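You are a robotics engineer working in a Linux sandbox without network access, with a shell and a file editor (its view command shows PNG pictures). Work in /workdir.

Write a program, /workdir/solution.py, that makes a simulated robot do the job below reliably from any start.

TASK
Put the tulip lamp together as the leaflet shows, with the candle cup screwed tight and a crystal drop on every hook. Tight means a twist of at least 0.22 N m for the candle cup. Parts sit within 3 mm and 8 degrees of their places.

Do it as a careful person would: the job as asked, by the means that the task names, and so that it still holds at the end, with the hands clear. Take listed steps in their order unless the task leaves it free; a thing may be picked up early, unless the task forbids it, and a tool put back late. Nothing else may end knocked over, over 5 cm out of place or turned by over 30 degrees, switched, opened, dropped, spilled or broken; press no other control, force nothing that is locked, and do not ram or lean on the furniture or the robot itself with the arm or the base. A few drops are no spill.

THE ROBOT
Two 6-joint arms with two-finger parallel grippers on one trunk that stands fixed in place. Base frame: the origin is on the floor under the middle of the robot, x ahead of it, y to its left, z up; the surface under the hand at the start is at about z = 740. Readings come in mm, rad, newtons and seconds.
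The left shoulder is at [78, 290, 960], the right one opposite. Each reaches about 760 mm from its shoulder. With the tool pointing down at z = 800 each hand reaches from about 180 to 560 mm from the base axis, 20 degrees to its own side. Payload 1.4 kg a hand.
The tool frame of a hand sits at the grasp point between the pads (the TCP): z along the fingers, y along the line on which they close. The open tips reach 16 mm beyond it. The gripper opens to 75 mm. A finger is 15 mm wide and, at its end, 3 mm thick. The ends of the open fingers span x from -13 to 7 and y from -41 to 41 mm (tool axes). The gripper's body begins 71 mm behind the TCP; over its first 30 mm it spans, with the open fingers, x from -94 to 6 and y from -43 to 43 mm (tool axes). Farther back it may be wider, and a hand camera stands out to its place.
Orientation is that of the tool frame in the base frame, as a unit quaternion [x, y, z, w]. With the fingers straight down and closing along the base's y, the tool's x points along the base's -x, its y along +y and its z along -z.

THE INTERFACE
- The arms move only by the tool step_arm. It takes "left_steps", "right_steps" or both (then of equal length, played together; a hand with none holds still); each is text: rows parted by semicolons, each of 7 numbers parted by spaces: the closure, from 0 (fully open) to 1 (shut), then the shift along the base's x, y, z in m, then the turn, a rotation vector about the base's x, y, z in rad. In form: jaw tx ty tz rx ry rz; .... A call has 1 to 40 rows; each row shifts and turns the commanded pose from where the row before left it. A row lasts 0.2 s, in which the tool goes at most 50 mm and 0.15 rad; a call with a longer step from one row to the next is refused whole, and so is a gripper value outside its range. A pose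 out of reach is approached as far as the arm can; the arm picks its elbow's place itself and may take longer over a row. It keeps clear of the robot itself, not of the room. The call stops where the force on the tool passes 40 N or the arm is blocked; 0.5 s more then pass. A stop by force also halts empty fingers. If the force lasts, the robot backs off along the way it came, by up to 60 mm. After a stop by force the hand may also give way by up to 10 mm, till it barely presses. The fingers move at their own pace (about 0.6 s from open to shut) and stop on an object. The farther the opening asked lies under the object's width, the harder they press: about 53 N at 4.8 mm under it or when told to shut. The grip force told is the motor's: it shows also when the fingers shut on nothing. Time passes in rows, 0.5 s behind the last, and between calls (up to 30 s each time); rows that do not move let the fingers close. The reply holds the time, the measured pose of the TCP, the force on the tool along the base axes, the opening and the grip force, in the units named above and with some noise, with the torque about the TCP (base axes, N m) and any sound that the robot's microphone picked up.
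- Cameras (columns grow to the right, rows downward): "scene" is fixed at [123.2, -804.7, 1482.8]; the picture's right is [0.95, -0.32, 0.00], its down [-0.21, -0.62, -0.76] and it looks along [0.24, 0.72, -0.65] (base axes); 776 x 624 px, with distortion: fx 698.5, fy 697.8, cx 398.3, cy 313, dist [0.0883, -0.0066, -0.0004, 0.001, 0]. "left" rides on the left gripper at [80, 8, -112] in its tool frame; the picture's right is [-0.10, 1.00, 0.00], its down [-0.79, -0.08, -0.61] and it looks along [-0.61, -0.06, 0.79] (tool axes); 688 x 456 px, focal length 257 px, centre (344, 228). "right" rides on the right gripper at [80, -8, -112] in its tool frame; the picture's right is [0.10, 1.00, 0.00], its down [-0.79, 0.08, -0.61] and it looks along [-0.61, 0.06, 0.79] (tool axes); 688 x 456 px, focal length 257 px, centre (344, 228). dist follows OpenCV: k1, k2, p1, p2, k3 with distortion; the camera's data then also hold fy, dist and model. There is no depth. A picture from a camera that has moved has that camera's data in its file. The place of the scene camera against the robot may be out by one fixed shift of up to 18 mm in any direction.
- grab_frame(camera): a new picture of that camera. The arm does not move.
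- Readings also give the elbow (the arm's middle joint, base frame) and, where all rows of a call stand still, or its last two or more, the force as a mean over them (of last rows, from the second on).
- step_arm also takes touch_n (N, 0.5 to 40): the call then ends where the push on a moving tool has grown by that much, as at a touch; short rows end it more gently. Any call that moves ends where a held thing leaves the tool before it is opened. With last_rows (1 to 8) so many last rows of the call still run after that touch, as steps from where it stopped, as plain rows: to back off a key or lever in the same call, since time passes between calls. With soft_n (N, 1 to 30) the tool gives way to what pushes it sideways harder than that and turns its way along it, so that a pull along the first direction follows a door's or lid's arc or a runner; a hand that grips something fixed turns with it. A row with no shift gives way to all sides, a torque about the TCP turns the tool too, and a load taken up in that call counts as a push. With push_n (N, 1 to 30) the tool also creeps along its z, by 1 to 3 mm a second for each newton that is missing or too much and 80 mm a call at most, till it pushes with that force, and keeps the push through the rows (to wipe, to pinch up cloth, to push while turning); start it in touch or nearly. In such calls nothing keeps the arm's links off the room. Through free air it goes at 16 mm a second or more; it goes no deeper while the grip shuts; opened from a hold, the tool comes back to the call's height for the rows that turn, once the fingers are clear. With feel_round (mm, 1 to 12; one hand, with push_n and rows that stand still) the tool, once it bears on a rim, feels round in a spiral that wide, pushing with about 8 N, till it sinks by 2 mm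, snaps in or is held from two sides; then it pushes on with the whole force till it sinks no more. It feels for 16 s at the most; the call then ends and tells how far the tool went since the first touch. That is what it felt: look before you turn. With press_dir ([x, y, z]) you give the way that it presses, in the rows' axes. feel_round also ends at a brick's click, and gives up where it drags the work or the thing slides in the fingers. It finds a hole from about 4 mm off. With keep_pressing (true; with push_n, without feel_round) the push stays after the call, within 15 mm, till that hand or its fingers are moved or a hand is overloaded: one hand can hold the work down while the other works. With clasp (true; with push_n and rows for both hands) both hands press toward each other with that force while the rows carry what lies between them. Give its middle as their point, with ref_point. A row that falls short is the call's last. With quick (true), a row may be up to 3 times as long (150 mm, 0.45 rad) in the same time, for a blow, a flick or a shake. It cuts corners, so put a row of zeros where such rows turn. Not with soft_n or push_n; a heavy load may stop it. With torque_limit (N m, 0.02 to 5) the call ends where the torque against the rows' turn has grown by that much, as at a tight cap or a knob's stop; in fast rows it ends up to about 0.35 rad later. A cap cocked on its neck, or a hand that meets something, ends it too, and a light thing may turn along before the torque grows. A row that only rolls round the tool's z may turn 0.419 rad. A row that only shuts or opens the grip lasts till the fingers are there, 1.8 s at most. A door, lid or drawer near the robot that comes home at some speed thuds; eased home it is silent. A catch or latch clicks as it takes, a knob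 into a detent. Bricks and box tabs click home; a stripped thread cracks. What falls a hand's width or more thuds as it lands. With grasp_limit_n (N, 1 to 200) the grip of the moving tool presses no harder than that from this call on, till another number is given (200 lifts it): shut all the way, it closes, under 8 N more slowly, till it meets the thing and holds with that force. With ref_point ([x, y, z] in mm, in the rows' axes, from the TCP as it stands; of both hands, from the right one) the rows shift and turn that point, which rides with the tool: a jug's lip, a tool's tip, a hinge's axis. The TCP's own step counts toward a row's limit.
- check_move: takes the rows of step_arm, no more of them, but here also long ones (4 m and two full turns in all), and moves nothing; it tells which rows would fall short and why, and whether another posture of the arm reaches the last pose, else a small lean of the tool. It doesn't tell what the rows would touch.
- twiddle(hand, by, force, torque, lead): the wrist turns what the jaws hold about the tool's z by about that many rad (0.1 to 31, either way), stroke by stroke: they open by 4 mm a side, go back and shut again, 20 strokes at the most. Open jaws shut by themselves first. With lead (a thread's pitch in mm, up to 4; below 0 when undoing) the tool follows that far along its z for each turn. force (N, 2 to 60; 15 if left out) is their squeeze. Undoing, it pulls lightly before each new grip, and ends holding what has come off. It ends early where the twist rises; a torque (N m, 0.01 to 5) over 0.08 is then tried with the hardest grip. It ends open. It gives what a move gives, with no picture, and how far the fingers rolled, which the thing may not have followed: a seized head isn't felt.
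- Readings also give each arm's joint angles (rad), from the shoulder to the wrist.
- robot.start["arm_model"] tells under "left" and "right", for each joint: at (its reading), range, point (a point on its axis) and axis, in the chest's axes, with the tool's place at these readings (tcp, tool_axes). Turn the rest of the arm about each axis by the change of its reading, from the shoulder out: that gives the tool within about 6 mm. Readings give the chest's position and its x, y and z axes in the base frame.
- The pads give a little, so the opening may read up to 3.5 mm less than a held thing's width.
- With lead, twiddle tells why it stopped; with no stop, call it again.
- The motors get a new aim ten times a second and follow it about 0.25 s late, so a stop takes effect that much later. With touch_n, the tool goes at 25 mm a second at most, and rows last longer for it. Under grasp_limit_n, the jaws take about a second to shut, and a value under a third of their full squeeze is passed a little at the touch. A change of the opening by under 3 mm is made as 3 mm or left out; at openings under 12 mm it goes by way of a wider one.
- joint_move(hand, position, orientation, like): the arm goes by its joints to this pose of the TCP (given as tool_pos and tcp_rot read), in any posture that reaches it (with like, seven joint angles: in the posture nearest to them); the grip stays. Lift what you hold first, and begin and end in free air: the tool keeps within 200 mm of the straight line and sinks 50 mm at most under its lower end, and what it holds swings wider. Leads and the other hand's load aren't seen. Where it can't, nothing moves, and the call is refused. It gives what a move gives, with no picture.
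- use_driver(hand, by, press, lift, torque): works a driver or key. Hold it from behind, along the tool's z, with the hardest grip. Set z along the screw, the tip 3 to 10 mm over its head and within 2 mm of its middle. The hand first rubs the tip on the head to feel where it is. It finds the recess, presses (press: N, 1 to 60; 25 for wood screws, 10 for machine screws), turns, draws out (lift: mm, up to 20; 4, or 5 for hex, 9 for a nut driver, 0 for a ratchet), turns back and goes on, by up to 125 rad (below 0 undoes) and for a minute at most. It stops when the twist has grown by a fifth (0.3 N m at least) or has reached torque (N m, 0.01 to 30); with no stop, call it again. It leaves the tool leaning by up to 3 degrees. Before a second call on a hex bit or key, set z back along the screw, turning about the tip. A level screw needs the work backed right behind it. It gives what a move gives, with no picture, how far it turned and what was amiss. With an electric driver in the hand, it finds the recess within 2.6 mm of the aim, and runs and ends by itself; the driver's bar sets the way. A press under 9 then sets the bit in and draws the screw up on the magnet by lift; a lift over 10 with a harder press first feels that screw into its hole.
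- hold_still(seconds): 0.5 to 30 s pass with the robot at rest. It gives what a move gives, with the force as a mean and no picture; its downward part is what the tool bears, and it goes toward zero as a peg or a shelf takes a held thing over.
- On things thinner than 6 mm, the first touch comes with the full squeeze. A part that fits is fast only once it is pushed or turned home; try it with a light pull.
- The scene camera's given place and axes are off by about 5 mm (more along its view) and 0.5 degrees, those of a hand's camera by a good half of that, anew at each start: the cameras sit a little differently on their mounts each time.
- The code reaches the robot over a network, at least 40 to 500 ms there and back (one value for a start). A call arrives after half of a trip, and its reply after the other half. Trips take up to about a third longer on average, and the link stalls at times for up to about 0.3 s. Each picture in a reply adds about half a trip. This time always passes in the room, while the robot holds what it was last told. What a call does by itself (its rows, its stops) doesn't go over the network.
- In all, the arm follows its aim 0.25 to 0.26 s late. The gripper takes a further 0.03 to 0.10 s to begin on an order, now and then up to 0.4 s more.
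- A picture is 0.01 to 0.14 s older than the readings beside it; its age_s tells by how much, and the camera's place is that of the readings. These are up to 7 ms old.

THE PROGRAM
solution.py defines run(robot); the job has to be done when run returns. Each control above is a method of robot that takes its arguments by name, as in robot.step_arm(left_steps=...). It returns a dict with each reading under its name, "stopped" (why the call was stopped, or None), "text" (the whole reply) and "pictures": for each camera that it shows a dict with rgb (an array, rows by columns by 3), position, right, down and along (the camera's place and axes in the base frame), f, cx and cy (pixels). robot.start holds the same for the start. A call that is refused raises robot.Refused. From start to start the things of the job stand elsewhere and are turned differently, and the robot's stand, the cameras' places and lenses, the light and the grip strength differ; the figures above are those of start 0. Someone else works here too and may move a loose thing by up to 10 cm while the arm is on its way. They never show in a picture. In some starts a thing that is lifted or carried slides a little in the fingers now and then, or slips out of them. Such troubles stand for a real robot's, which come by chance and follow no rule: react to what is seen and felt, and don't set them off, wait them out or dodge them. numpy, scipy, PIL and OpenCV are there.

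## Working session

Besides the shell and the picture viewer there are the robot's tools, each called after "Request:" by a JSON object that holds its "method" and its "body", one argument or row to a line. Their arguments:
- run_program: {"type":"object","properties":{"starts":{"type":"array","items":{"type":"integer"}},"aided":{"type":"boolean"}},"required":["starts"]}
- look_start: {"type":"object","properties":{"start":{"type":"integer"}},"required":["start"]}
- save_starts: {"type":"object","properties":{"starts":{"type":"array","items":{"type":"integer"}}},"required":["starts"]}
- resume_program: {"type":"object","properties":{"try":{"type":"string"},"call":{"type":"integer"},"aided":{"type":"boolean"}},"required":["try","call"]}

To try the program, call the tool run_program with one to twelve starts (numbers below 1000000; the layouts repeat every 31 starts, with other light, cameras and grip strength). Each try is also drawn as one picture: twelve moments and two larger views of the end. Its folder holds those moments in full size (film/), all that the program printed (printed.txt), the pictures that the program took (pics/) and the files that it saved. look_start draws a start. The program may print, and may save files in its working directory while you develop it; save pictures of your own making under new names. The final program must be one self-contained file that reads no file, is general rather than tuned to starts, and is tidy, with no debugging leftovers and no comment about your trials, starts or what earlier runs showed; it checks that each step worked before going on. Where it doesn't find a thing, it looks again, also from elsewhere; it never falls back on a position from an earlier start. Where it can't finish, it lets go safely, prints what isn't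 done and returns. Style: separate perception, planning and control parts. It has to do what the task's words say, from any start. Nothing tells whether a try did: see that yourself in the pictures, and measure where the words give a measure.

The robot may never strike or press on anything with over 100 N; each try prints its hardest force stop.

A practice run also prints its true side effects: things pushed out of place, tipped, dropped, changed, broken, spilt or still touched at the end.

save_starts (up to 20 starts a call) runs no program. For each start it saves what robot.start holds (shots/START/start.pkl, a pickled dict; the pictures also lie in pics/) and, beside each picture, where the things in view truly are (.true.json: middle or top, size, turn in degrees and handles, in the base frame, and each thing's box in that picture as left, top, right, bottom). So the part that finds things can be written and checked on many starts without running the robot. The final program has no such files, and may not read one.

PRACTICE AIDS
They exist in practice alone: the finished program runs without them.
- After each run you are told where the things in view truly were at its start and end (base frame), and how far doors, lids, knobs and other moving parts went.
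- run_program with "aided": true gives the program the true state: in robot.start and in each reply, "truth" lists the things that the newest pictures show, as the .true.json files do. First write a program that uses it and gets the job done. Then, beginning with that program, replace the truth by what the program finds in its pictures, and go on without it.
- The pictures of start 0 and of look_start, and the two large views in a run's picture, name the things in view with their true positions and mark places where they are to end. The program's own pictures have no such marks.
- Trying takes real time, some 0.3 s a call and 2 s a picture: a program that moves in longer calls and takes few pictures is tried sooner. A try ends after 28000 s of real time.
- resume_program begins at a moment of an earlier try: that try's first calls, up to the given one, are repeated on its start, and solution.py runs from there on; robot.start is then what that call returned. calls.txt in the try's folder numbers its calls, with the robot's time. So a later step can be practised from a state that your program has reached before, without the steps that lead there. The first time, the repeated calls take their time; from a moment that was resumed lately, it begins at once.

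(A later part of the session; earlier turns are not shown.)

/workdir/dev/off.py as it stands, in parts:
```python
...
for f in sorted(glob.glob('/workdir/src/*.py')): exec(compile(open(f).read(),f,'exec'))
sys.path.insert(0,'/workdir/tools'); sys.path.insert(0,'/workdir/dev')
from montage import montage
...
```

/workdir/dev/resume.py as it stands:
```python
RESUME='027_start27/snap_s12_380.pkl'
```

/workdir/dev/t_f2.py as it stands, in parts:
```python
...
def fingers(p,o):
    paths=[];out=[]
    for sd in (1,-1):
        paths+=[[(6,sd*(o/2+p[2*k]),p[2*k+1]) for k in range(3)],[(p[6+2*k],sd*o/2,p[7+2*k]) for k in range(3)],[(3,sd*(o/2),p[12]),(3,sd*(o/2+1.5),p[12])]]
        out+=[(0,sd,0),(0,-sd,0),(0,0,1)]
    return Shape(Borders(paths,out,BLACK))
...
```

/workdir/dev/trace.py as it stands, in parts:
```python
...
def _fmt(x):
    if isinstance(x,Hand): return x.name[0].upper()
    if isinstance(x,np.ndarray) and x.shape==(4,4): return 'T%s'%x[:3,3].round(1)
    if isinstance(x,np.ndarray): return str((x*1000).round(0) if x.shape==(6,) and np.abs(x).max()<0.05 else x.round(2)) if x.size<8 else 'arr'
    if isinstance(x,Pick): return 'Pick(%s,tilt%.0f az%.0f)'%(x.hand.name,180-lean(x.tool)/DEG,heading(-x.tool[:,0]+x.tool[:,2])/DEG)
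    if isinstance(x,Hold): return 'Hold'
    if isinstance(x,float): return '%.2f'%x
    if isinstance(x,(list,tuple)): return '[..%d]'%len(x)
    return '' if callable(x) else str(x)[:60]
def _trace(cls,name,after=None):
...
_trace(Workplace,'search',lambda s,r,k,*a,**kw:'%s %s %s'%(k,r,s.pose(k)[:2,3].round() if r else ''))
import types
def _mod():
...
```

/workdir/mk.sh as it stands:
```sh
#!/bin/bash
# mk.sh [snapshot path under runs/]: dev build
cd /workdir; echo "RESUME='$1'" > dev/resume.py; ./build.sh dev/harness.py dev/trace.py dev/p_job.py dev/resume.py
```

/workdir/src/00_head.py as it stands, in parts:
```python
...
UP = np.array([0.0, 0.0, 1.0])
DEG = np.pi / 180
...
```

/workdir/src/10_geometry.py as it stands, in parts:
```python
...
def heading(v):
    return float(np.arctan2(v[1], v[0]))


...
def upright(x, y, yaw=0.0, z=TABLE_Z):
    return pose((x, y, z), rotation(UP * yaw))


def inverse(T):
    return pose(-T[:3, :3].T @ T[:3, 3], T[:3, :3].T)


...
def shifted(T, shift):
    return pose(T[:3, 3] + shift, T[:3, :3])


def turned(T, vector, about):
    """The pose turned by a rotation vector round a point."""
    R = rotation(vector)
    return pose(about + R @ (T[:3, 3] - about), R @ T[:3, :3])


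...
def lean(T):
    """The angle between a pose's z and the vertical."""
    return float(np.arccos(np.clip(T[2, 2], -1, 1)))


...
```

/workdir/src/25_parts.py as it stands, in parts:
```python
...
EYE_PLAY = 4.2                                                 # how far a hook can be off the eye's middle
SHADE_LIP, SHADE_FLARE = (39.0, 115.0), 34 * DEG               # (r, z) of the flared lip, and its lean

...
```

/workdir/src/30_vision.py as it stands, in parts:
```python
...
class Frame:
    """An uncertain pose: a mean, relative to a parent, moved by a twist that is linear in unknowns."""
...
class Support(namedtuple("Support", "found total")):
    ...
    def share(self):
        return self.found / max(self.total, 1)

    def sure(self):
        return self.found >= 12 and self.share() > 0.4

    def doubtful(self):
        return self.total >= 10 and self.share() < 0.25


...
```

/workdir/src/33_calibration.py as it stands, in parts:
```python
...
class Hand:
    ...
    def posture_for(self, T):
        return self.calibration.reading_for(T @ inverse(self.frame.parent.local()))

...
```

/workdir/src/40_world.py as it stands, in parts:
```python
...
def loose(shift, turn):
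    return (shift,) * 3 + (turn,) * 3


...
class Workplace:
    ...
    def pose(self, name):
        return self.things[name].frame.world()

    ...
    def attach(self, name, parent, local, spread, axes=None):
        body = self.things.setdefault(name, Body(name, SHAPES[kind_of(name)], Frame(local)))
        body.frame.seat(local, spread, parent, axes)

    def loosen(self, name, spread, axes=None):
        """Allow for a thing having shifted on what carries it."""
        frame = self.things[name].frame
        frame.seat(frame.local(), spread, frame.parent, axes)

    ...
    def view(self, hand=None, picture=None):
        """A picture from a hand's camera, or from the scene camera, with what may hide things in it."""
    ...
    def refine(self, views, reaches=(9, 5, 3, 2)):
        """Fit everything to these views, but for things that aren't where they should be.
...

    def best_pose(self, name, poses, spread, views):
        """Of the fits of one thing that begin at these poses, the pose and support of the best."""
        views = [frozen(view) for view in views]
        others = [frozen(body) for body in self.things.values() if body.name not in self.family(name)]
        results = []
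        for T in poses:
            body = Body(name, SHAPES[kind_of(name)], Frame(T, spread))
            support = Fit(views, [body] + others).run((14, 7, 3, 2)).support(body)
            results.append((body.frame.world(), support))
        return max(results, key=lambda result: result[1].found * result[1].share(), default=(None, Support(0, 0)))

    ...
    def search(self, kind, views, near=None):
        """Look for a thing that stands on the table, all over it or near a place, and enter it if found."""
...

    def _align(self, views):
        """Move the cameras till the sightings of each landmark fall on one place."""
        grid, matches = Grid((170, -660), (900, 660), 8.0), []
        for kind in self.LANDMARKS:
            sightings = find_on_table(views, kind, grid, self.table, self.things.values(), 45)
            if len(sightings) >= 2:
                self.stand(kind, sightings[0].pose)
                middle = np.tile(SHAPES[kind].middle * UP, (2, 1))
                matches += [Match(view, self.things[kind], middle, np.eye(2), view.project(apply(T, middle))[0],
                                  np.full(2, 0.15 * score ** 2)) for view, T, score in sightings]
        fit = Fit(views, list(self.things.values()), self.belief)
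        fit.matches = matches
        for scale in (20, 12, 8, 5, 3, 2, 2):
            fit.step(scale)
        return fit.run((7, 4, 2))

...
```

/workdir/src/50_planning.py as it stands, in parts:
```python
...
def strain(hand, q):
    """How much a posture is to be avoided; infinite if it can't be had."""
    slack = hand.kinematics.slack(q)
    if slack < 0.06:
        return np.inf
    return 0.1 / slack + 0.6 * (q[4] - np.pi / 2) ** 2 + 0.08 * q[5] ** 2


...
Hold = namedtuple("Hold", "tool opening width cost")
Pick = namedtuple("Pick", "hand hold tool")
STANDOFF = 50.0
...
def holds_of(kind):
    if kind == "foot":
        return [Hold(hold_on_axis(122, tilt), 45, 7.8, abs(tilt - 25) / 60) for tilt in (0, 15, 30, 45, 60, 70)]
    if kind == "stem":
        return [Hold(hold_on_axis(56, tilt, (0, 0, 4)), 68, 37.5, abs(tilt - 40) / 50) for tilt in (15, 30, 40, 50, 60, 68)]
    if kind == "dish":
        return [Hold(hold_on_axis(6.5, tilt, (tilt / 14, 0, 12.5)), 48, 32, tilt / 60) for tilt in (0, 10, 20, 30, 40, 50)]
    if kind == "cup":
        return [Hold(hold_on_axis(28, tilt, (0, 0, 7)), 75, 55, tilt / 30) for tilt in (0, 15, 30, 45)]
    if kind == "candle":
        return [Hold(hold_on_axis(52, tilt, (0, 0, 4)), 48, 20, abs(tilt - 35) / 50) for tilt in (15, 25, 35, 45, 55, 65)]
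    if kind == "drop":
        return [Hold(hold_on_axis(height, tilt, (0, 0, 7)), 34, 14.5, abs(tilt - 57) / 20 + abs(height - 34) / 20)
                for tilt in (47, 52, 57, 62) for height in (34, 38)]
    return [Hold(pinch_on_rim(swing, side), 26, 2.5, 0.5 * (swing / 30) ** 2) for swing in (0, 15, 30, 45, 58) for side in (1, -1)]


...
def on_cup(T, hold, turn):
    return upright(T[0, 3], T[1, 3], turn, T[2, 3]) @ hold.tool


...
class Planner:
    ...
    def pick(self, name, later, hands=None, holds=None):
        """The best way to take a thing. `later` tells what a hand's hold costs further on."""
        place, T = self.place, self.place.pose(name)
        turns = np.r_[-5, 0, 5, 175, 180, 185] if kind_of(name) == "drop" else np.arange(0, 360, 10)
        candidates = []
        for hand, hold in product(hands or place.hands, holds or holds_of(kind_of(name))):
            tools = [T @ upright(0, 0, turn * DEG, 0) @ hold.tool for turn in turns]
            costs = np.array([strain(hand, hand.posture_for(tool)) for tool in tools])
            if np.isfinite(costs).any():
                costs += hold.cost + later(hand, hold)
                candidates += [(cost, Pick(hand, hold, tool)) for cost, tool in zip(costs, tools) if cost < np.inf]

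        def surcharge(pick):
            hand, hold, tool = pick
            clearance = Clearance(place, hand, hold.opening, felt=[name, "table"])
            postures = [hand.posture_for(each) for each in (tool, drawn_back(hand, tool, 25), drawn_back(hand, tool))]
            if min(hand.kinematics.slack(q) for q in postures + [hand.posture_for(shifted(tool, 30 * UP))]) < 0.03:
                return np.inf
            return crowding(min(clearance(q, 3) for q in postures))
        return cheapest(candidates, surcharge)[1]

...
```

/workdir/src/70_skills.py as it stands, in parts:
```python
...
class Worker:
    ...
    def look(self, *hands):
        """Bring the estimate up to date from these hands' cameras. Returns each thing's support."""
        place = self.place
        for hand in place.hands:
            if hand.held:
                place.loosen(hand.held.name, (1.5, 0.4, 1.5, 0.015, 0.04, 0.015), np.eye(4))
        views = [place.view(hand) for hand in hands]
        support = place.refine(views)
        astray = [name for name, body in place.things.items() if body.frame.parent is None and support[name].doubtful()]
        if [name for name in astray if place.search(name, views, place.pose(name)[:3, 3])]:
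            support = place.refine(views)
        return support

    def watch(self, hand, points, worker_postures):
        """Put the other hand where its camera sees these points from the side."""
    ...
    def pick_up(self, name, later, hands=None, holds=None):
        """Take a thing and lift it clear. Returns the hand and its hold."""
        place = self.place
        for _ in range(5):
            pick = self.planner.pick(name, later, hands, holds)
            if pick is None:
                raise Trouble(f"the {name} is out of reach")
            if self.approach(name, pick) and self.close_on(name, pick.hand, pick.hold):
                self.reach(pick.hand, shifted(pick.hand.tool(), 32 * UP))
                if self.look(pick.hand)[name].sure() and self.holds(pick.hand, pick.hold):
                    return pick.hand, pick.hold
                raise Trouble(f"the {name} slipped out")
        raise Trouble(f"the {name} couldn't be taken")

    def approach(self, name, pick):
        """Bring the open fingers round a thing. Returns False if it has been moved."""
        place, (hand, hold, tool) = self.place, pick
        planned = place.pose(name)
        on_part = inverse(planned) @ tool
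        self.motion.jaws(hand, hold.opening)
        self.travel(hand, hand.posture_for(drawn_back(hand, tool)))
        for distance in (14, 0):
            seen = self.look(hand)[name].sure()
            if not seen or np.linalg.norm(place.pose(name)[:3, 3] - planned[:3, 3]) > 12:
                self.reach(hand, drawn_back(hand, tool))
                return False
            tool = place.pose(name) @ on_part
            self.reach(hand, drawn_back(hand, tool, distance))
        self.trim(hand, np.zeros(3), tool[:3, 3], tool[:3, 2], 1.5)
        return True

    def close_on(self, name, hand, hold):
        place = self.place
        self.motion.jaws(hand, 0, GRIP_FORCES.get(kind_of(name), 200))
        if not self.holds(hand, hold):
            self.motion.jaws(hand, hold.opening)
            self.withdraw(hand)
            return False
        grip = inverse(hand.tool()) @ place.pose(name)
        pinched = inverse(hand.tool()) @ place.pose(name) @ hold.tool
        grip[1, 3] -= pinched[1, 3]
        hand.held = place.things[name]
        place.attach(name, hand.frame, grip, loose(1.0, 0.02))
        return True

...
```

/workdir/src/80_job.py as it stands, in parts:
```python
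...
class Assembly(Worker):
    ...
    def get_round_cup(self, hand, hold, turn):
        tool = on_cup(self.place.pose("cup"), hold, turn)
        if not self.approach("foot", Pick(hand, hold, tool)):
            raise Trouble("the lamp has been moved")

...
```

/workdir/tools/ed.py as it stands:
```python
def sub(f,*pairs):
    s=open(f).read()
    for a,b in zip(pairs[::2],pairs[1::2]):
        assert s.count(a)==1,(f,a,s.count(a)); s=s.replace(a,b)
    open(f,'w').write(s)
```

View /workdir/view/m.png

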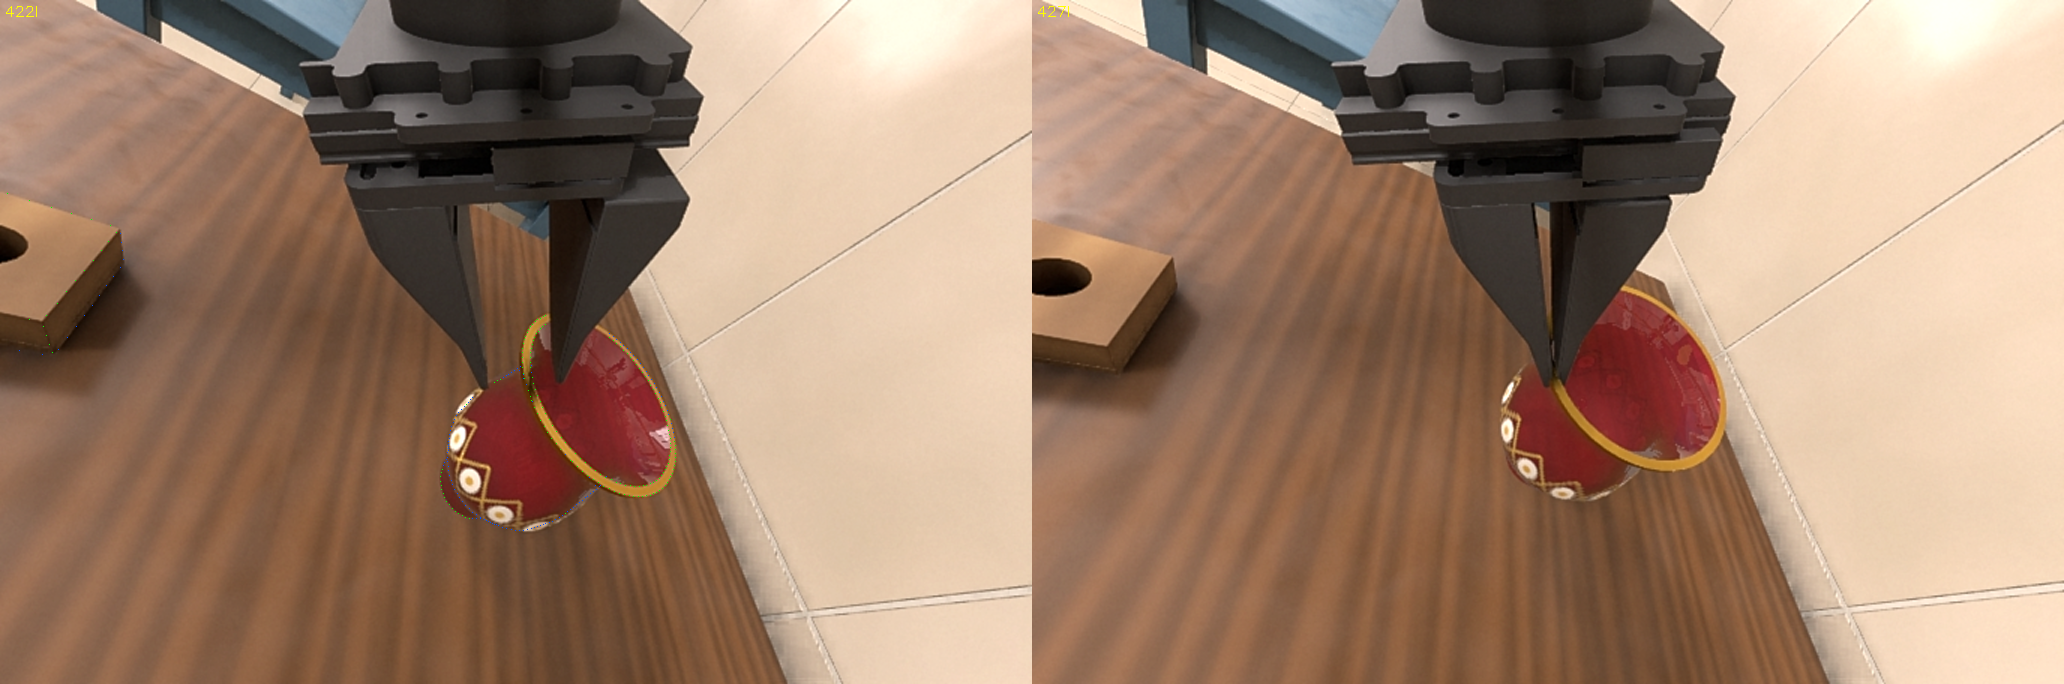

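```bash
cd /workdir && cat > /tmp/e.py <<'E'
import sys; sys.path.insert(0,'/workdir/tools')
from ed import sub
sub('src/25_parts.py','(39.0, 115.0), 34 * DEG','(39.0, 115.0), 24 * DEG')
sub('src/50_planning.py','''Pick = namedtuple("Pick", "hand hold tool")''','''Pick = namedtuple("Pick", "hand hold tool")     # the tool's pose is in the part's frame''',
'''            tools = [T @ upright(0, 0, turn * DEG, 0) @ hold.tool for turn in turns]
            costs = np.array([strain(hand, hand.posture_for(tool)) for tool in tools])
''','''            tools = [upright(0, 0, turn * DEG, 0) @ hold.tool for turn in turns]
            costs = np.array([strain(hand, hand.posture_for(T @ tool)) for tool in tools])
''',
'''            hand, hold, tool = pick
            clearance''','''            hand, hold, tool = pick.hand, pick.hold, T @ pick.tool
            clearance''')
sub('src/70_skills.py','self.close_on(name, pick.hand, pick.hold)','self.close_on(name, pick)',
'''        place, (hand, hold, tool) = self.place, pick
        planned = place.pose(name)
        on_part = inverse(planned) @ tool
''','''        place, (hand, hold, on_part) = self.place, pick
        planned = place.pose(name)
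        tool = planned @ on_part
''',
'''    def close_on(self, name, hand, hold):
        place = self.place
''','''    def close_on(self, name, pick):
        place, (hand, hold, on_part) = self.place, pick
''',
'''        pinched = inverse(hand.tool()) @ place.pose(name) @ hold.tool
        grip[1, 3] -= pinched[1, 3]
        hand.held = place.things[name]
        place.attach(name, hand.frame, grip, loose(1.0, 0.02))
''','''        grip[1, 3] -= (grip @ on_part)[1, 3]
        hand.held = place.things[name]
        place.attach(name, hand.frame, grip, loose(1.0, 0.02))
''',
'''                place.loosen(hand.held.name, (1.5, 0.4, 1.5, 0.015, 0.04, 0.015), np.eye(4))
        views = [place.view(hand) for hand in hands]
        support = place.refine(views)
        astray = [name for name, body in place.things.items() if body.frame.parent is None and support[name].doubtful()]
        if [name for name in astray if place.search(name, views, place.pose(name)[:3, 3])]:
''','''                place.loosen(hand.held.name, (1.5, 0.4, 1.5, 0.015, 0.04, 0.015), np.eye(4))
        views = [place.view(hand) for hand in hands]
        support = place.refine(views)
        astray = [name for name, body in place.things.items() if body.frame.parent is None and support[name].doubtful()]
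        found = [name for name in astray if place.search(name, views, place.pose(name)[:3, 3])]
        found += [hand for hand in hands if hand.held and support[hand.held.name].share() < 0.45
                  and place.search_in_hand(hand, views, support[hand.held.name])]
        if found:
''')
sub('src/40_world.py','''    def best_pose(self, name, poses, spread, views):''','''    def best_pose(self, name, poses, spread, views, axes=None):''',
'Frame(T, spread))','Frame(T, spread, axes=axes))',
'''    def _align(self''','''    def search_in_hand(self, hand, views, before):
        """Look for a held thing that may have slid or swung in the fingers."""
        name, tool = hand.held.name, hand.tool()
        poses = [shifted(turned(self.pose(name), tool[:3, :3] @ (roll, swing, 0), tool[:3, 3]), -sink * UP)
                 for roll, swing, sink in [(0, 0, 0), (0, 0, 6), (0, 0, 13), (0, 0.2, 2), (0, -0.2, 2), (0.13, 0, 0), (-0.13, 0, 0)]]
        T, support = self.best_pose(name, poses, (4, 0.6, 4, 0.08, 0.15, 0.04), views, tool)
        if not support.sure() or support.share() < before.share() + 0.1:
            return False
        self.attach(name, hand.frame, inverse(tool) @ T, loose(1.0, 0.02))
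        return True

    def _align(self''')
sub('src/80_job.py','''        tool = on_cup(self.place.pose("cup"), hold, turn)
''','''        tool = inverse(self.place.pose("foot")) @ on_cup(self.place.pose("cup"), hold, turn)
''')
sub('dev/trace.py',"'Pick(%s,tilt%.0f az%.0f)'%(x.hand.name,180-lean(x.tool)/DEG,heading(-x.tool[:,0]+x.tool[:,2])/DEG)","'Pick(%s,tilt%.0f)'%(x.hand.name,180-lean(x.tool)/DEG)",
"import types","_trace(Workplace,'search_in_hand',lambda s,r,h,v,b:'INHAND %s %s %.2f'%(h.held.name,r,b.share()))\nimport types")
E
python3 /tmp/e.py; sed -i 's/-e search -e/-e " search " -e/' tools/lg; ./mk.sh 028_start27/snap_s13_417.pkl
```

```text
2363 solution.py
```

Request:
{"method": "resume_program", "body": {
  "try": "028_start27",
  "call": 417,
  "aided": true
}}

```text
start 27: the program ran to its end; ended at 898 s after 37 calls; force stops 0; side effects: none; picture: runs/029_start27/film.png
truly, at the start (base frame, mm): lamp foot middle [483.0, 5.0, 816.0], turned 88.0 degrees; lamp stem middle [467.0, 171.0, 790.0], turned -31.0 degrees; drip dish middle [301.0, 69.0, 747.0], turned 39.0 degrees; crystal drop middle [480.0, -137.0, 782.0], turned -30.0 degrees; crystal drop middle [444.0, -197.0, 782.0], turned -30.0 degrees; crystal drop middle [409.0, -257.0, 782.0], turned -30.0 degrees; crystal drop middle [540.0, -172.0, 782.0], turned -30.0 degrees; crystal drop middle [505.0, -232.0, 782.0], turned -30.0 degrees; crystal drop middle [469.0, -293.0, 782.0], turned -30.0 degrees; stub candle middle [269.0, 395.0, 780.0], turned -68.0 degrees; tulip shade middle [645.0, 373.0, 801.0], turned 77.0 degrees; candle cup middle [353.0, 223.0, 760.0], turned 93.0 degrees; prism rack middle [475.0, -215.0, 754.0], turned -120.0 degrees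; candle block middle [410.0, 440.0, 752.0], turned -90.0 degrees
truly, at the end (base frame, mm): lamp foot middle [436.0, 79.0, 816.0], turned -21.0 degrees; lamp stem middle [435.0, 79.0, 820.0], turned -143.0 degrees; drip dish middle [435.0, 79.0, 877.0], turned -49.0 degrees; crystal drop middle [416.0, 25.0, 839.0], turned 74.0 degrees; crystal drop middle [378.0, 68.0, 839.0], turned 15.0 degrees; crystal drop middle [473.0, 36.0, 839.0], turned 132.0 degrees; crystal drop middle [398.0, 123.0, 839.0], turned -49.0 degrees; crystal drop middle [454.0, 134.0, 839.0], turned -109.0 degrees; crystal drop middle [492.0, 91.0, 839.0], turned -168.0 degrees; stub candle middle [436.0, 79.0, 943.0], turned 165.0 degrees; tulip shade middle [437.0, 80.0, 964.0], turned 77.0 degrees; candle cup middle [436.0, 79.0, 900.0], turned -8.0 degrees; prism rack middle [473.0, -214.0, 754.0], turned -120.0 degrees; leaflet middle [773.0, -201.0, 873.0], turned -92.0 degrees
```

```bash
cd /workdir && sed -i 's/ | tail -\$n/ | sed "s\/| drop . eye r5[78].*\/\/; s\/ bias.*F\\[\/ F[\/" | tail -$n/' tools/lg && W=200 tools/lg 029_start27 400 park | sed 's/ dr[1-6]:[0-9/]*//g' | tail -70
```

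```text
 417     0s    0c fit shade 163.00
 417     0s    0c  bring shade
 417     0s    0c   pick_up shade 
 417     0s    1c    approach shade Pick(left,tilt28)
 419   842s    1c     follow L miss[-2.2 -0.3  0.7] q[-2 -9 14 -4 -3 -2] F[0 1 0] 
 420   842s    1c     look L sh:72/231 | candle[  0.4  -0.2 163.8] lean0.0 TRUE c[0. 0.] z163.0 t0 ft0 
 421   845s    1c     follow L miss[-2.2  1.9 -3.4] q[-4  7 -6 13  3 -8] F[0 0 0] 
 422   845s    1c     look L sh:71/240 | candle[  0.4  -0.2 163.8] lean0.0 TRUE c[0. 0.] z163.0 t0 ft0 
 423   847s    1c     follow L miss[-0.3  1.1  2.8] q[ -3  -1 -11  16  -2  -1] F[ 0  0 -1] 
 423   847s    1c     trim L True 1.19
 426   854s    1c    follow L miss[-0.2  1.5  3.9] q[-3 -9  1  0  1 -7] F[1 0 0] 
 426   854s    1c    approach shade Pick(left,tilt28)
 428   857s    1c     follow L miss[-0.   1.5  3.3] q[-4 -4 -6  5 -3 -6] F[3 1 0] 
 429   857s    1c     look L sh:70/230 | candle[  0.4  -0.2 163.8] lean0.0 TRUE c[0. 0.] z163.0 t0 ft0 
 430   859s    1c     follow L miss[-0.1  1.6  1.8] q[-3 -2 -2  2 -2 -3] F[ 2  0 -1] 
 431   859s    2c     look L sh:70/244 | candle[  0.4  -0.2 163.8] lean0.0 TRUE c[0. 0.] z163.0 t0 ft0 
 432   861s    2c     follow L miss[-0.4  0.5 -0.8] q[-1  4 -6  7 -1 -3] F[0 0 0] 
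 432   861s    2c     trim L True 0.93
 434   866s    2c    follow L miss[3.2 0.6 8.1] q[  1 -19  11 -23   2   1] F[ 2  1 -1] 
 435   866s    2c    look L sh:68/196 | shade[206.8 297.4  23.6] lean0.4 TRUE c[208. 301.] z22.0 t1 ft0
 436   872s    2c   follow L miss[-1.7 -2.8  5.2] q[  6   1 -19  10  -5   5] F[ 2  0 -2] 
 436   872s    2c   watch L [..4] [..2]
 437   877s    3c    follow R miss[ 0.7 -0.4  0. ] q[-1  1 -1  0 -1 -3] F[1 0 0] 
 437   877s    3c  enter shade L -0.35 8.00
 439   877s    4c   look LR fo:69/1938 sh:66/217 di:70/1363 cu:65/233 | shade[  6.7   6.3 257.1] lean1.4 TRUE c[3. 6.] z256.0 t0 ft0
 440   882s    4c   follow L miss[ 0.2 -1.5  1.5] q[ 2 -1 -1 -5 -3 -4] F[1 0 0] 
 442   882s    5c   look LR fo:70/1781 sh:64/303 di:71/1355 bl:14/11 | shade[ -2.8   0.9 181.1] lean0.9 TRUE c[-3.  2.] z178.0 t2 ft0
 443   885s    5c   trim L True 0.25
 445   885s    6c   look LR fo:70/1807 sh:67/303 di:71/1367 bl:20/11 | shade[  0.3  -0.4 182.4] lean0.5 TRUE c[0. 1.] z180.0 t1 ft0
 445   885s    6c   trim L True 0.32
 446   889s    6c   follow L miss[ 0.  -0.7 -2.1] q[ 2  6 -1  1  0  1] F[ 0  0 -1] 
 448   889s    7c   look LR fo:70/1780 sh:64/281 di:71/1366 bl:29/11 | shade[ -0.2   0.1 170.9] lean1.8 TRUE c[1. 1.] z167.0 t2 ft0
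 449   893s    7c  follow L miss[-0.4  0.3 -3.5] q[ 0  8 -1  6  0 -2] F[ 2 -1  1] 
 449   893s    7c  let_go L Hold foot [..6]
 452   897s    7c   follow L miss[ 0.1  0.  -1.4] q[ 3  7 -7  8  8 -2] F[-2  0  0] 
 454   897s    8c  look LR fo:68/2014 sh:65/296 di:68/1297 bl:23/11 | candle[  0.3  -0.2 163.1] lean0.3 TRUE c[0. 0.] z163.0 t0 ft0 
```

```bash
cd /workdir && grep jaws runs/029_start27/log.txt | head -5
```

```text
 418   837s    1c     jaws L (26,) -> 26.1
 424   850s    1c    jaws L (0, 25) -> 5.6
 425   851s    1c    jaws L (26,) -> 26.4
 427   855s    1c     jaws L (26,) -> 26.4
 433   864s    2c    jaws L (0, 25) -> 2.6
```

View /workdir/runs/029_start27/film.png

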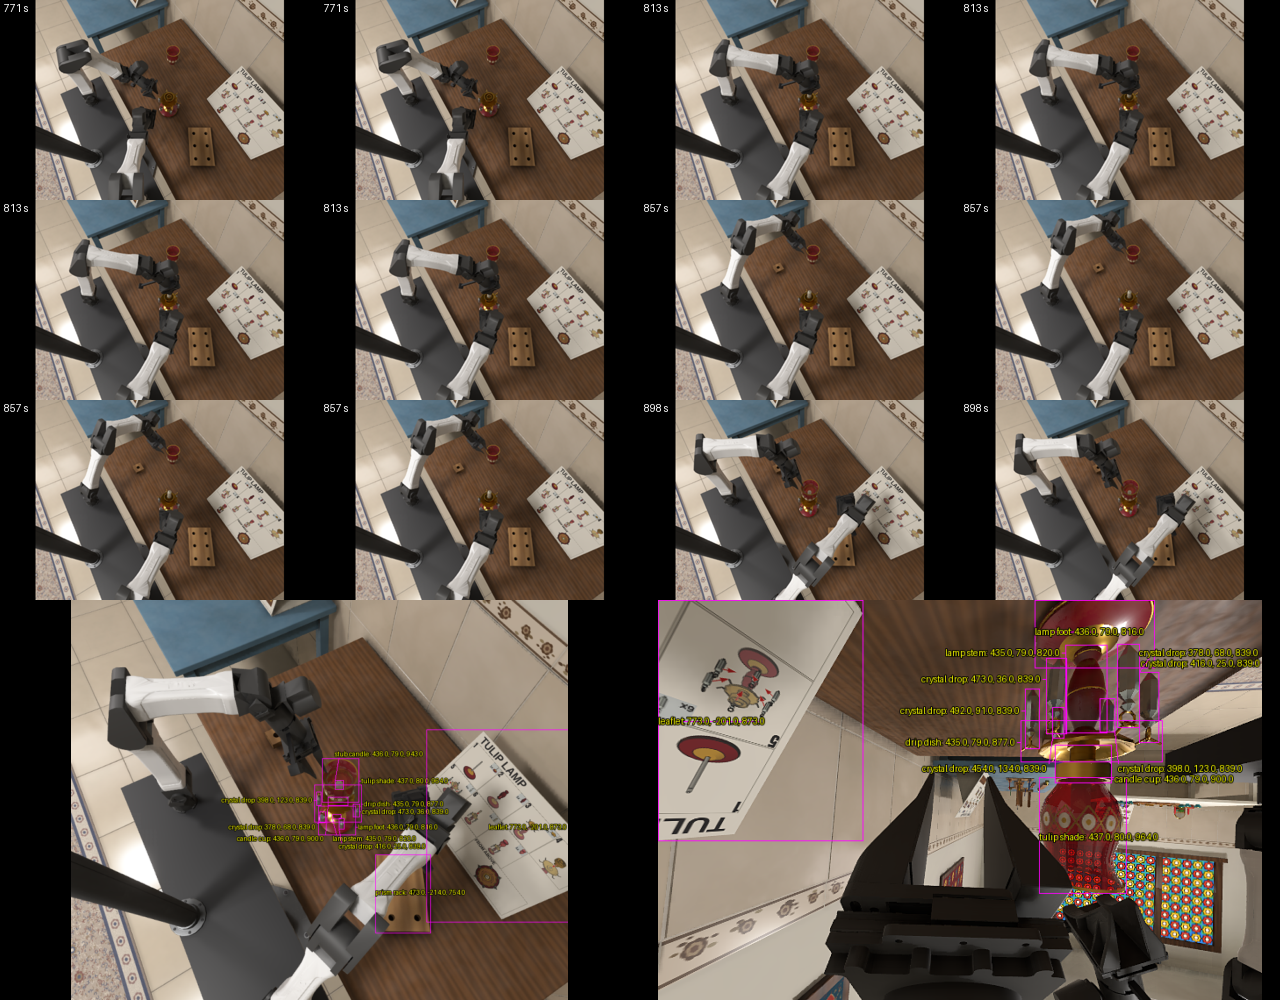

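```bash
cd /workdir && cat > /tmp/e.py <<'E'
import sys; sys.path.insert(0,'/workdir/tools')
from ed import sub
sub('src/50_planning.py','side), 26, 2.5,','side), 26, 5,')
E
python3 /tmp/e.py; cat > tools/why <<'E'
#!/bin/bash
# why runprefix: how each try ended
for d in /workdir/runs/$1*; do echo "$(basename $d): $(grep -E '^ *[0-9]+ +[0-9]+s +[0-9]+c [a-z]' $d/log.txt | tail -1 | cut -c1-50) || $(tail -2 $d/log.txt | grep -E '^[<A-Za-z].*(Trouble|Error)' | cut -c1-100)"; grep -E 'REPLY|INHAND|!!|search .* True' $d/log.txt | awk '{k=$1; if(k!=p) print "    " $0; p=k}' | tail -n +${2:-2} | tr -s ' ' | cut -c1-${W:-150} | head -${N:-8}; done
E
chmod +x tools/why; ./mk.sh
```

```text
2363 solution.py
```

Request:
{"method": "run_program", "body": {
  "starts": [62,63,64,65,66,68,69,70],
  "aided": true
}}

```text
start 62: the program ran to its end; ended at 64 s after 31 calls; force stops 0; side effects: none; picture: runs/030_start62/film.png
truly, at the start (base frame, mm): lamp foot middle [500.0, 42.0, 816.0], turned -99.0 degrees; lamp stem middle [265.0, 216.0, 790.0], turned 54.0 degrees; drip dish middle [273.0, 32.0, 747.0], turned 25.0 degrees; crystal drop middle [390.0, -151.0, 782.0], turned -19.0 degrees; crystal drop middle [368.0, -218.0, 782.0], turned -19.0 degrees; crystal drop middle [345.0, -284.0, 782.0], turned -19.0 degrees; crystal drop middle [457.0, -174.0, 782.0], turned -19.0 degrees; crystal drop middle [434.0, -240.0, 782.0], turned -19.0 degrees; crystal drop middle [412.0, -306.0, 782.0], turned -19.0 degrees; stub candle middle [252.0, 338.0, 780.0], turned 146.0 degrees; tulip shade middle [543.0, 195.0, 801.0], turned -86.0 degrees; candle cup middle [420.0, 181.0, 760.0], turned -102.0 degrees; prism rack middle [401.0, -229.0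, 754.0], turned -109.0 degrees; candle block middle [360.0, 340.0, 752.0], turned -90.0 degrees; leaflet middle [639.0, -342.0, 873.0], turned -91.0 degrees
truly, at the end (base frame, mm): lamp foot middle [496.0, 44.0, 816.0], turned -99.0 degrees; lamp stem middle [265.0, 216.0, 790.0], turned 54.0 degrees; drip dish middle [273.0, 32.0, 747.0], turned 25.0 degrees; crystal drop middle [390.0, -151.0, 782.0], turned -19.0 degrees; crystal drop middle [368.0, -218.0, 782.0], turned -19.0 degrees; crystal drop middle [345.0, -284.0, 782.0], turned -19.0 degrees; crystal drop middle [457.0, -174.0, 782.0], turned -19.0 degrees; crystal drop middle [434.0, -240.0, 782.0], turned -19.0 degrees; crystal drop middle [412.0, -306.0, 782.0], turned -19.0 degrees; stub candle middle [252.0, 338.0, 780.0], turned 146.0 degrees; tulip shade middle [543.0, 195.0, 801.0], turned -86.0 degrees; candle cup middle [420.0, 181.0, 760.0], turned -102.0 degrees; prism rack middle [401.0, -229.0, 754.0], turned -109.0 degrees; leaflet middle [639.0, -342.0, 873.0], turned -91.0 degrees; candle block middle [360.0, 340.0, 752.0], turned -90.0 degrees

start 63: the program ran to its end; ended at 425 s after 181 calls; force stops 0; side effects: none; picture: runs/030_start63/film.png
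truly, at the start (base frame, mm): lamp foot middle [564.0, -89.0, 816.0], turned 173.0 degrees; lamp stem middle [483.0, 98.0, 790.0], turned 134.0 degrees; drip dish middle [330.0, 28.0, 747.0], turned -111.0 degrees; crystal drop middle [364.0, -190.0, 782.0], turned 4.0 degrees; crystal drop middle [368.0, -260.0, 782.0], turned 4.0 degrees; crystal drop middle [373.0, -330.0, 782.0], turned 4.0 degrees; crystal drop middle [434.0, -186.0, 782.0], turned 4.0 degrees; crystal drop middle [438.0, -256.0, 782.0], turned 4.0 degrees; crystal drop middle [443.0, -326.0, 782.0], turned 4.0 degrees; stub candle middle [448.0, 284.0, 780.0], turned 117.0 degrees; tulip shade middle [548.0, 395.0, 801.0], turned -6.0 degrees; candle cup middle [519.0, 21.0, 760.0], turned -176.0 degrees; prism rack middle [403.0, -258.0, 754.0], turned -86.0 degrees; candle block middle [410.0, 390.0, 752.0], turned -90.0 degrees; leaflet middle [771.0, -214.0, 873.0], turned -89.0 degrees
truly, at the end (base frame, mm): lamp foot middle [359.0, 206.0, 816.0], turned 40.0 degrees; lamp stem middle [359.0, 206.0, 820.0], turned -28.0 degrees; drip dish middle [359.0, 206.0, 877.0], turned 103.0 degrees; crystal drop middle [364.0, -190.0, 782.0], turned 4.0 degrees; crystal drop middle [368.0, -260.0, 782.0], turned 4.0 degrees; crystal drop middle [373.0, -330.0, 782.0], turned 4.0 degrees; crystal drop middle [434.0, -186.0, 782.0], turned 4.0 degrees; crystal drop middle [438.0, -256.0, 782.0], turned 4.0 degrees; crystal drop middle [443.0, -326.0, 782.0], turned 4.0 degrees; stub candle middle [448.0, 284.0, 780.0], turned 117.0 degrees; tulip shade middle [548.0, 395.0, 801.0], turned -6.0 degrees; candle cup middle [359.0, 206.0, 900.0], turned 21.0 degrees; candle block middle [410.0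, 390.0, 752.0], turned -90.0 degrees; prism rack middle [403.0, -258.0, 754.0], turned -86.0 degrees

start 64: the program ran to its end; ended at 880 s after 490 calls; force stops 0; side effects: none; picture: runs/030_start64/film.png
truly, at the start (base frame, mm): lamp foot middle [336.0, -152.0, 816.0], turned -57.0 degrees; lamp stem middle [649.0, -91.0, 790.0], turned 166.0 degrees; drip dish middle [464.0, 61.0, 747.0], turned -152.0 degrees; crystal drop middle [500.0, -293.0, 782.0], turned -11.0 degrees; crystal drop middle [487.0, -361.0, 782.0], turned -11.0 degrees; crystal drop middle [474.0, -430.0, 782.0], turned -11.0 degrees; crystal drop middle [569.0, -306.0, 782.0], turned -11.0 degrees; crystal drop middle [556.0, -375.0, 782.0], turned -11.0 degrees; crystal drop middle [542.0, -444.0, 782.0], turned -11.0 degrees; stub candle middle [483.0, 244.0, 780.0], turned -136.0 degrees; tulip shade middle [615.0, 224.0, 801.0], turned 179.0 degrees; candle cup middle [602.0, 130.0, 760.0], turned -88.0 degrees; candle block middle [410.0, 290.0, 752.0], turned -90.0 degrees; prism rack middle [521.0, -368.0, 754.0], turned -101.0 degrees
truly, at the end (base frame, mm): lamp foot middle [299.0, 112.0, 816.0], turned -117.0 degrees; lamp stem middle [300.0, 112.0, 820.0], turned 125.0 degrees; drip dish middle [299.0, 111.0, 877.0], turned 93.0 degrees; crystal drop middle [296.0, 169.0, 839.0], turned -87.0 degrees; crystal drop middle [348.0, 143.0, 839.0], turned -146.0 degrees; crystal drop middle [351.0, 85.0, 839.0], turned 154.0 degrees; crystal drop middle [303.0, 53.0, 839.0], turned 80.0 degrees; crystal drop middle [251.0, 80.0, 839.0], turned 26.0 degrees; crystal drop middle [248.0, 137.0, 839.0], turned -26.0 degrees; stub candle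 middle [299.0, 112.0, 943.0], turned -165.0 degrees; tulip shade middle [300.0, 112.0, 964.0], turned 180.0 degrees; candle cup middle [299.0, 112.0, 900.0], turned 63.0 degrees; candle block middle [410.0, 290.0, 752.0], turned -90.0 degrees; prism rack middle [521.0, -368.0, 754.0], turned -101.0 degrees

start 65: the program ran to its end; ended at 807 s after 448 calls; force stops 0; side effects: none; picture: runs/030_start65/film.png
truly, at the start (base frame, mm): lamp foot middle [481.0, -65.0, 816.0], turned -78.0 degrees; lamp stem middle [656.0, -22.0, 790.0], turned 131.0 degrees; drip dish middle [455.0, 140.0, 747.0], turned 60.0 degrees; crystal drop middle [426.0, -296.0, 782.0], turned 19.0 degrees; crystal drop middle [449.0, -362.0, 782.0], turned 19.0 degrees; crystal drop middle [471.0, -428.0, 782.0], turned 19.0 degrees; crystal drop middle [492.0, -273.0, 782.0], turned 19.0 degrees; crystal drop middle [515.0, -339.0, 782.0], turned 19.0 degrees; crystal drop middle [538.0, -405.0, 782.0], turned 19.0 degrees; stub candle middle [661.0, 170.0, 780.0], turned -17.0 degrees; tulip shade middle [658.0, 261.0, 801.0], turned 162.0 degrees; candle cup middle [418.0, 368.0, 760.0], turned 74.0 degrees; candle block middle [510.0, 340.0, 752.0], turned -90.0 degrees; prism rack middle [482.0, -350.0, 754.0], turned -71.0 degrees
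truly, at the end (base frame, mm): lamp foot middle [447.0, -23.0, 816.0], turned -66.0 degrees; lamp stem middle [448.0, -23.0, 820.0], turned 151.0 degrees; drip dish middle [447.0, -22.0, 877.0], turned 43.0 degrees; crystal drop middle [502.0, -40.0, 839.0], turned 165.0 degrees; crystal drop middle [435.0, 34.0, 839.0], turned -76.0 degrees; crystal drop middle [391.0, -5.0, 839.0], turned -16.0 degrees; crystal drop middle [404.0, -62.0, 839.0], turned 43.0 degrees; crystal drop middle [460.0, -79.0, 839.0], turned 102.0 degrees; stub candle middle [447.0, -23.0, 943.0], turned -90.0 degrees; tulip shade middle [448.0, -24.0, 964.0], turned 148.0 degrees; candle cup middle [447.0, -23.0, 900.0], turned 16.0 degrees; prism rack middle [482.0, -350.0, 754.0], turned -71.0 degrees

start 66: the program ran to its end; ended at 430 s after 211 calls; force stops 0; side effects: none; picture: runs/030_start66/film.png
truly, at the start (base frame, mm): lamp foot middle [522.0, -60.0, 816.0], turned 98.0 degrees; lamp stem middle [626.0, 98.0, 790.0], turned -160.0 degrees; drip dish middle [345.0, 48.0, 747.0], turned -45.0 degrees; crystal drop middle [384.0, -223.0, 782.0], turned 5.0 degrees; crystal drop middle [390.0, -293.0, 782.0], turned 5.0 degrees; crystal drop middle [397.0, -363.0, 782.0], turned 5.0 degrees; crystal drop middle [454.0, -217.0, 782.0], turned 5.0 degrees; crystal drop middle [460.0, -287.0, 782.0], turned 5.0 degrees; crystal drop middle [467.0, -356.0, 782.0], turned 5.0 degrees; stub candle middle [542.0, 113.0, 780.0], turned 4.0 degrees; tulip shade middle [385.0, 250.0, 801.0], turned -48.0 degrees; candle cup middle [354.0, 388.0, 760.0], turned 20.0 degrees; candle block middle [460.0, 390.0, 752.0], turned -90.0 degrees; prism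 rack middle [425.0, -290.0, 754.0], turned -85.0 degrees
truly, at the end (base frame, mm): lamp foot middle [445.0, -73.0, 816.0], turned 78.0 degrees; lamp stem middle [446.0, -73.0, 820.0], turned 153.0 degrees; drip dish middle [445.0, -73.0, 877.0], turned -101.0 degrees; crystal drop middle [384.0, -223.0, 782.0], turned 5.0 degrees; crystal drop middle [390.0, -293.0, 782.0], turned 5.0 degrees; crystal drop middle [397.0, -363.0, 782.0], turned 5.0 degrees; crystal drop middle [454.0, -217.0, 782.0], turned 5.0 degrees; crystal drop middle [460.0, -287.0, 782.0], turned 5.0 degrees; crystal drop middle [467.0, -356.0, 782.0], turned 5.0 degrees; stub candle middle [542.0, 113.0, 780.0], turned 4.0 degrees; tulip shade middle [385.0, 250.0, 801.0], turned -48.0 degrees; candle cup middle [445.0, -73.0, 900.0], turned -22.0 degrees; prism rack middle [425.0, -290.0, 754.0], turned -85.0 degrees; candle block middle [460.0, 390.0, 752.0], turned -90.0 degrees; leaflet middle [787.0, -179.0, 873.0], turned -77.0 degrees

start 68: the program ran to its end; ended at 410 s after 193 calls; force stops 0; side effects: none; picture: runs/030_start68/film.png
truly, at the start (base frame, mm): lamp foot middle [476.0, -161.0, 816.0], turned 98.0 degrees; lamp stem middle [570.0, 323.0, 790.0], turned 8.0 degrees; drip dish middle [397.0, 86.0, 747.0], turned 156.0 degrees; crystal drop middle [325.0, -330.0, 782.0], turned 31.0 degrees; crystal drop middle [362.0, -390.0, 782.0], turned 31.0 degrees; crystal drop middle [398.0, -450.0, 782.0], turned 31.0 degrees; crystal drop middle [385.0, -294.0, 782.0], turned 31.0 degrees; crystal drop middle [421.0, -354.0, 782.0], turned 31.0 degrees; crystal drop middle [458.0, -414.0, 782.0], turned 31.0 degrees; stub candle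 middle [339.0, 264.0, 780.0], turned 106.0 degrees; tulip shade middle [599.0, 166.0, 801.0], turned -70.0 degrees; candle cup middle [563.0, 406.0, 760.0], turned 28.0 degrees; prism rack middle [391.0, -372.0, 754.0], turned -59.0 degrees; candle block middle [460.0, 290.0, 752.0], turned -90.0 degrees
truly, at the end (base frame, mm): lamp foot middle [463.0, -57.0, 816.0], turned -61.0 degrees; lamp stem middle [462.0, -57.0, 820.0], turned 169.0 degrees; drip dish middle [463.0, -58.0, 877.0], turned -23.0 degrees; crystal drop middle [325.0, -330.0, 782.0], turned 31.0 degrees; crystal drop middle [362.0, -390.0, 782.0], turned 31.0 degrees; crystal drop middle [398.0, -450.0, 782.0], turned 31.0 degrees; crystal drop middle [385.0, -294.0, 782.0], turned 31.0 degrees; crystal drop middle [421.0, -354.0, 782.0], turned 31.0 degrees; crystal drop middle [458.0, -414.0, 782.0], turned 31.0 degrees; stub candle middle [339.0, 264.0, 780.0], turned 106.0 degrees; tulip shade middle [599.0, 166.0, 801.0], turned -70.0 degrees; candle cup middle [463.0, -57.0, 900.0], turned 142.0 degrees; candle block middle [460.0, 290.0, 752.0], turned -90.0 degrees; prism rack middle [391.0, -372.0, 754.0], turned -59.0 degrees

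start 69: the program ran to its end; ended at 215 s after 112 calls; force stops 0; side effects: none; picture: runs/030_start69/film.png
truly, at the start (base frame, mm): lamp foot middle [650.0, -17.0, 816.0], turned -24.0 degrees; lamp stem middle [627.0, 142.0, 790.0], turned 60.0 degrees; drip dish middle [437.0, -23.0, 747.0], turned -48.0 degrees; crystal drop middle [470.0, -192.0, 782.0], turned -15.0 degrees; crystal drop middle [451.0, -259.0, 782.0], turned -15.0 degrees; crystal drop middle [433.0, -327.0, 782.0], turned -15.0 degrees; crystal drop middle [537.0, -210.0, 782.0], turned -15.0 degrees; crystal drop middle [519.0, -278.0, 782.0], turned -15.0 degrees; crystal drop middle [500.0, -345.0, 782.0], turned -15.0 degrees; stub candle middle [565.0, 290.0, 780.0], turned 99.0 degrees; tulip shade middle [336.0, 252.0, 801.0], turned 8.0 degrees; candle cup middle [458.0, 201.0, 760.0], turned 23.0 degrees; candle block middle [460.0, 340.0, 752.0], turned -90.0 degrees; prism rack middle [485.0, -269.0, 754.0], turned -105.0 degrees
truly, at the end (base frame, mm): lamp foot middle [372.0, 124.0, 816.0], turned -3.0 degrees; lamp stem middle [372.0, 123.0, 820.0], turned 36.0 degrees; drip dish middle [372.0, 124.0, 877.0], turned -42.0 degrees; crystal drop middle [470.0, -192.0, 782.0], turned -15.0 degrees; crystal drop middle [451.0, -259.0, 782.0], turned -15.0 degrees; crystal drop middle [433.0, -327.0, 782.0], turned -15.0 degrees; crystal drop middle [537.0, -210.0, 782.0], turned -15.0 degrees; crystal drop middle [519.0, -278.0, 782.0], turned -15.0 degrees; crystal drop middle [500.0, -345.0, 782.0], turned -15.0 degrees; stub candle middle [565.0, 290.0, 780.0], turned 99.0 degrees; tulip shade middle [336.0, 252.0, 801.0], turned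 8.0 degrees; candle cup middle [458.0, 201.0, 760.0], turned 23.0 degrees; candle block middle [460.0, 340.0, 752.0], turned -90.0 degrees; prism rack middle [485.0, -269.0, 754.0], turned -105.0 degrees

start 70: the program ran to its end; ended at 361 s after 182 calls; force stops 0; side effects: none; picture: runs/030_start70/film.png
truly, at the start (base frame, mm): lamp foot middle [606.0, -233.0, 816.0], turned 71.0 degrees; lamp stem middle [532.0, 56.0, 790.0], turned -83.0 degrees; drip dish middle [391.0, 52.0, 747.0], turned -91.0 degrees; crystal drop middle [357.0, -318.0, 782.0], turned -10.0 degrees; crystal drop middle [345.0, -387.0, 782.0], turned -10.0 degrees; crystal drop middle [332.0, -455.0, 782.0], turned -10.0 degrees; crystal drop middle [426.0, -330.0, 782.0], turned -10.0 degrees; crystal drop middle [413.0, -399.0, 782.0], turned -10.0 degrees; crystal drop middle [401.0, -468.0, 782.0], turned -10.0 degrees; stub candle middle [488.0, 139.0, 780.0], turned -7.0 degrees; tulip shade middle [665.0, 144.0, 801.0], turned -55.0 degrees; candle cup middle [508.0, 342.0, 760.0], turned -180.0 degrees; candle block middle [460.0, 240.0, 752.0], turned -90.0 degrees; prism rack middle [379.0, -393.0, 754.0], turned -100.0 degrees
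truly, at the end (base frame, mm): lamp foot middle [333.0, 189.0, 816.0], turned -38.0 degrees; lamp stem middle [333.0, 189.0, 820.0], turned 93.0 degrees; drip dish middle [333.0, 189.0, 877.0], turned 124.0 degrees; crystal drop middle [357.0, -318.0, 782.0], turned -10.0 degrees; crystal drop middle [345.0, -387.0, 782.0], turned -10.0 degrees; crystal drop middle [332.0, -455.0, 782.0], turned -10.0 degrees; crystal drop middle [426.0, -330.0, 782.0], turned -10.0 degrees; crystal drop middle [413.0, -399.0, 782.0], turned -10.0 degrees; crystal drop middle [401.0, -468.0, 782.0], turned -10.0 degrees; stub candle middle [488.0, 139.0, 780.0], turned -7.0 degrees; tulip shade middle [665.0, 144.0, 801.0], turned -55.0 degrees; candle cup middle [333.0, 189.0, 900.0], turned 4.0 degrees; candle block middle [460.0, 240.0, 752.0], turned -90.0 degrees; prism rack middle [379.0, -393.0, 754.0], turned -100.0 degrees
```

```bash
cd /workdir; tools/why 030
```

```text
030_start62:   21    32s   18c set_foot || <run_path>.Trouble: the left hand met something
 30 63s 19c REPLY step_arm stopped in row 7 (left hand): the held thing left the tool; the commanded pose is now the measured one | left joints allow 
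 31 64s 19c !! pick_up the left hand met something
030_start63:  181   425s   39c hang drop 3 || <run_path>.Trouble: drop 3 is out of reach
 181 425s 40c !! hang drop 3 is out of reach
030_start64:  450   822s   99c fit shade 163.00 || 
030_start65:  419   760s   86c fit shade 163.00 || 
 84 138s 25c search_in_hand INHAND dish True 0.40
030_start66:  211   430s   46c hang drop 4 || <run_path>.Trouble: drop 4 is out of reach
 156 268s 38c REPLY step_arm None | left hand out of reach, approached as far as the arm can: row 1 (row 1: the arm can't take that pose from this pos
 211 430s 46c !! hang drop 4 is out of reach
030_start68:  193   410s   39c hang drop 3 || <run_path>.Trouble: drop 3 is out of reach
 193 410s 40c !! hang drop 3 is out of reach
030_start69:  112   213s   29c fit cup 143.50 || <run_path>.Trouble: the cup is out of reach
 112 213s 30c !! pick_up the cup is out of reach
030_start70:  182   361s   39c hang drop 1 || <run_path>.Trouble: drop 1 is out of reach
 182 361s 39c !! hang drop 1 is out of reach
```

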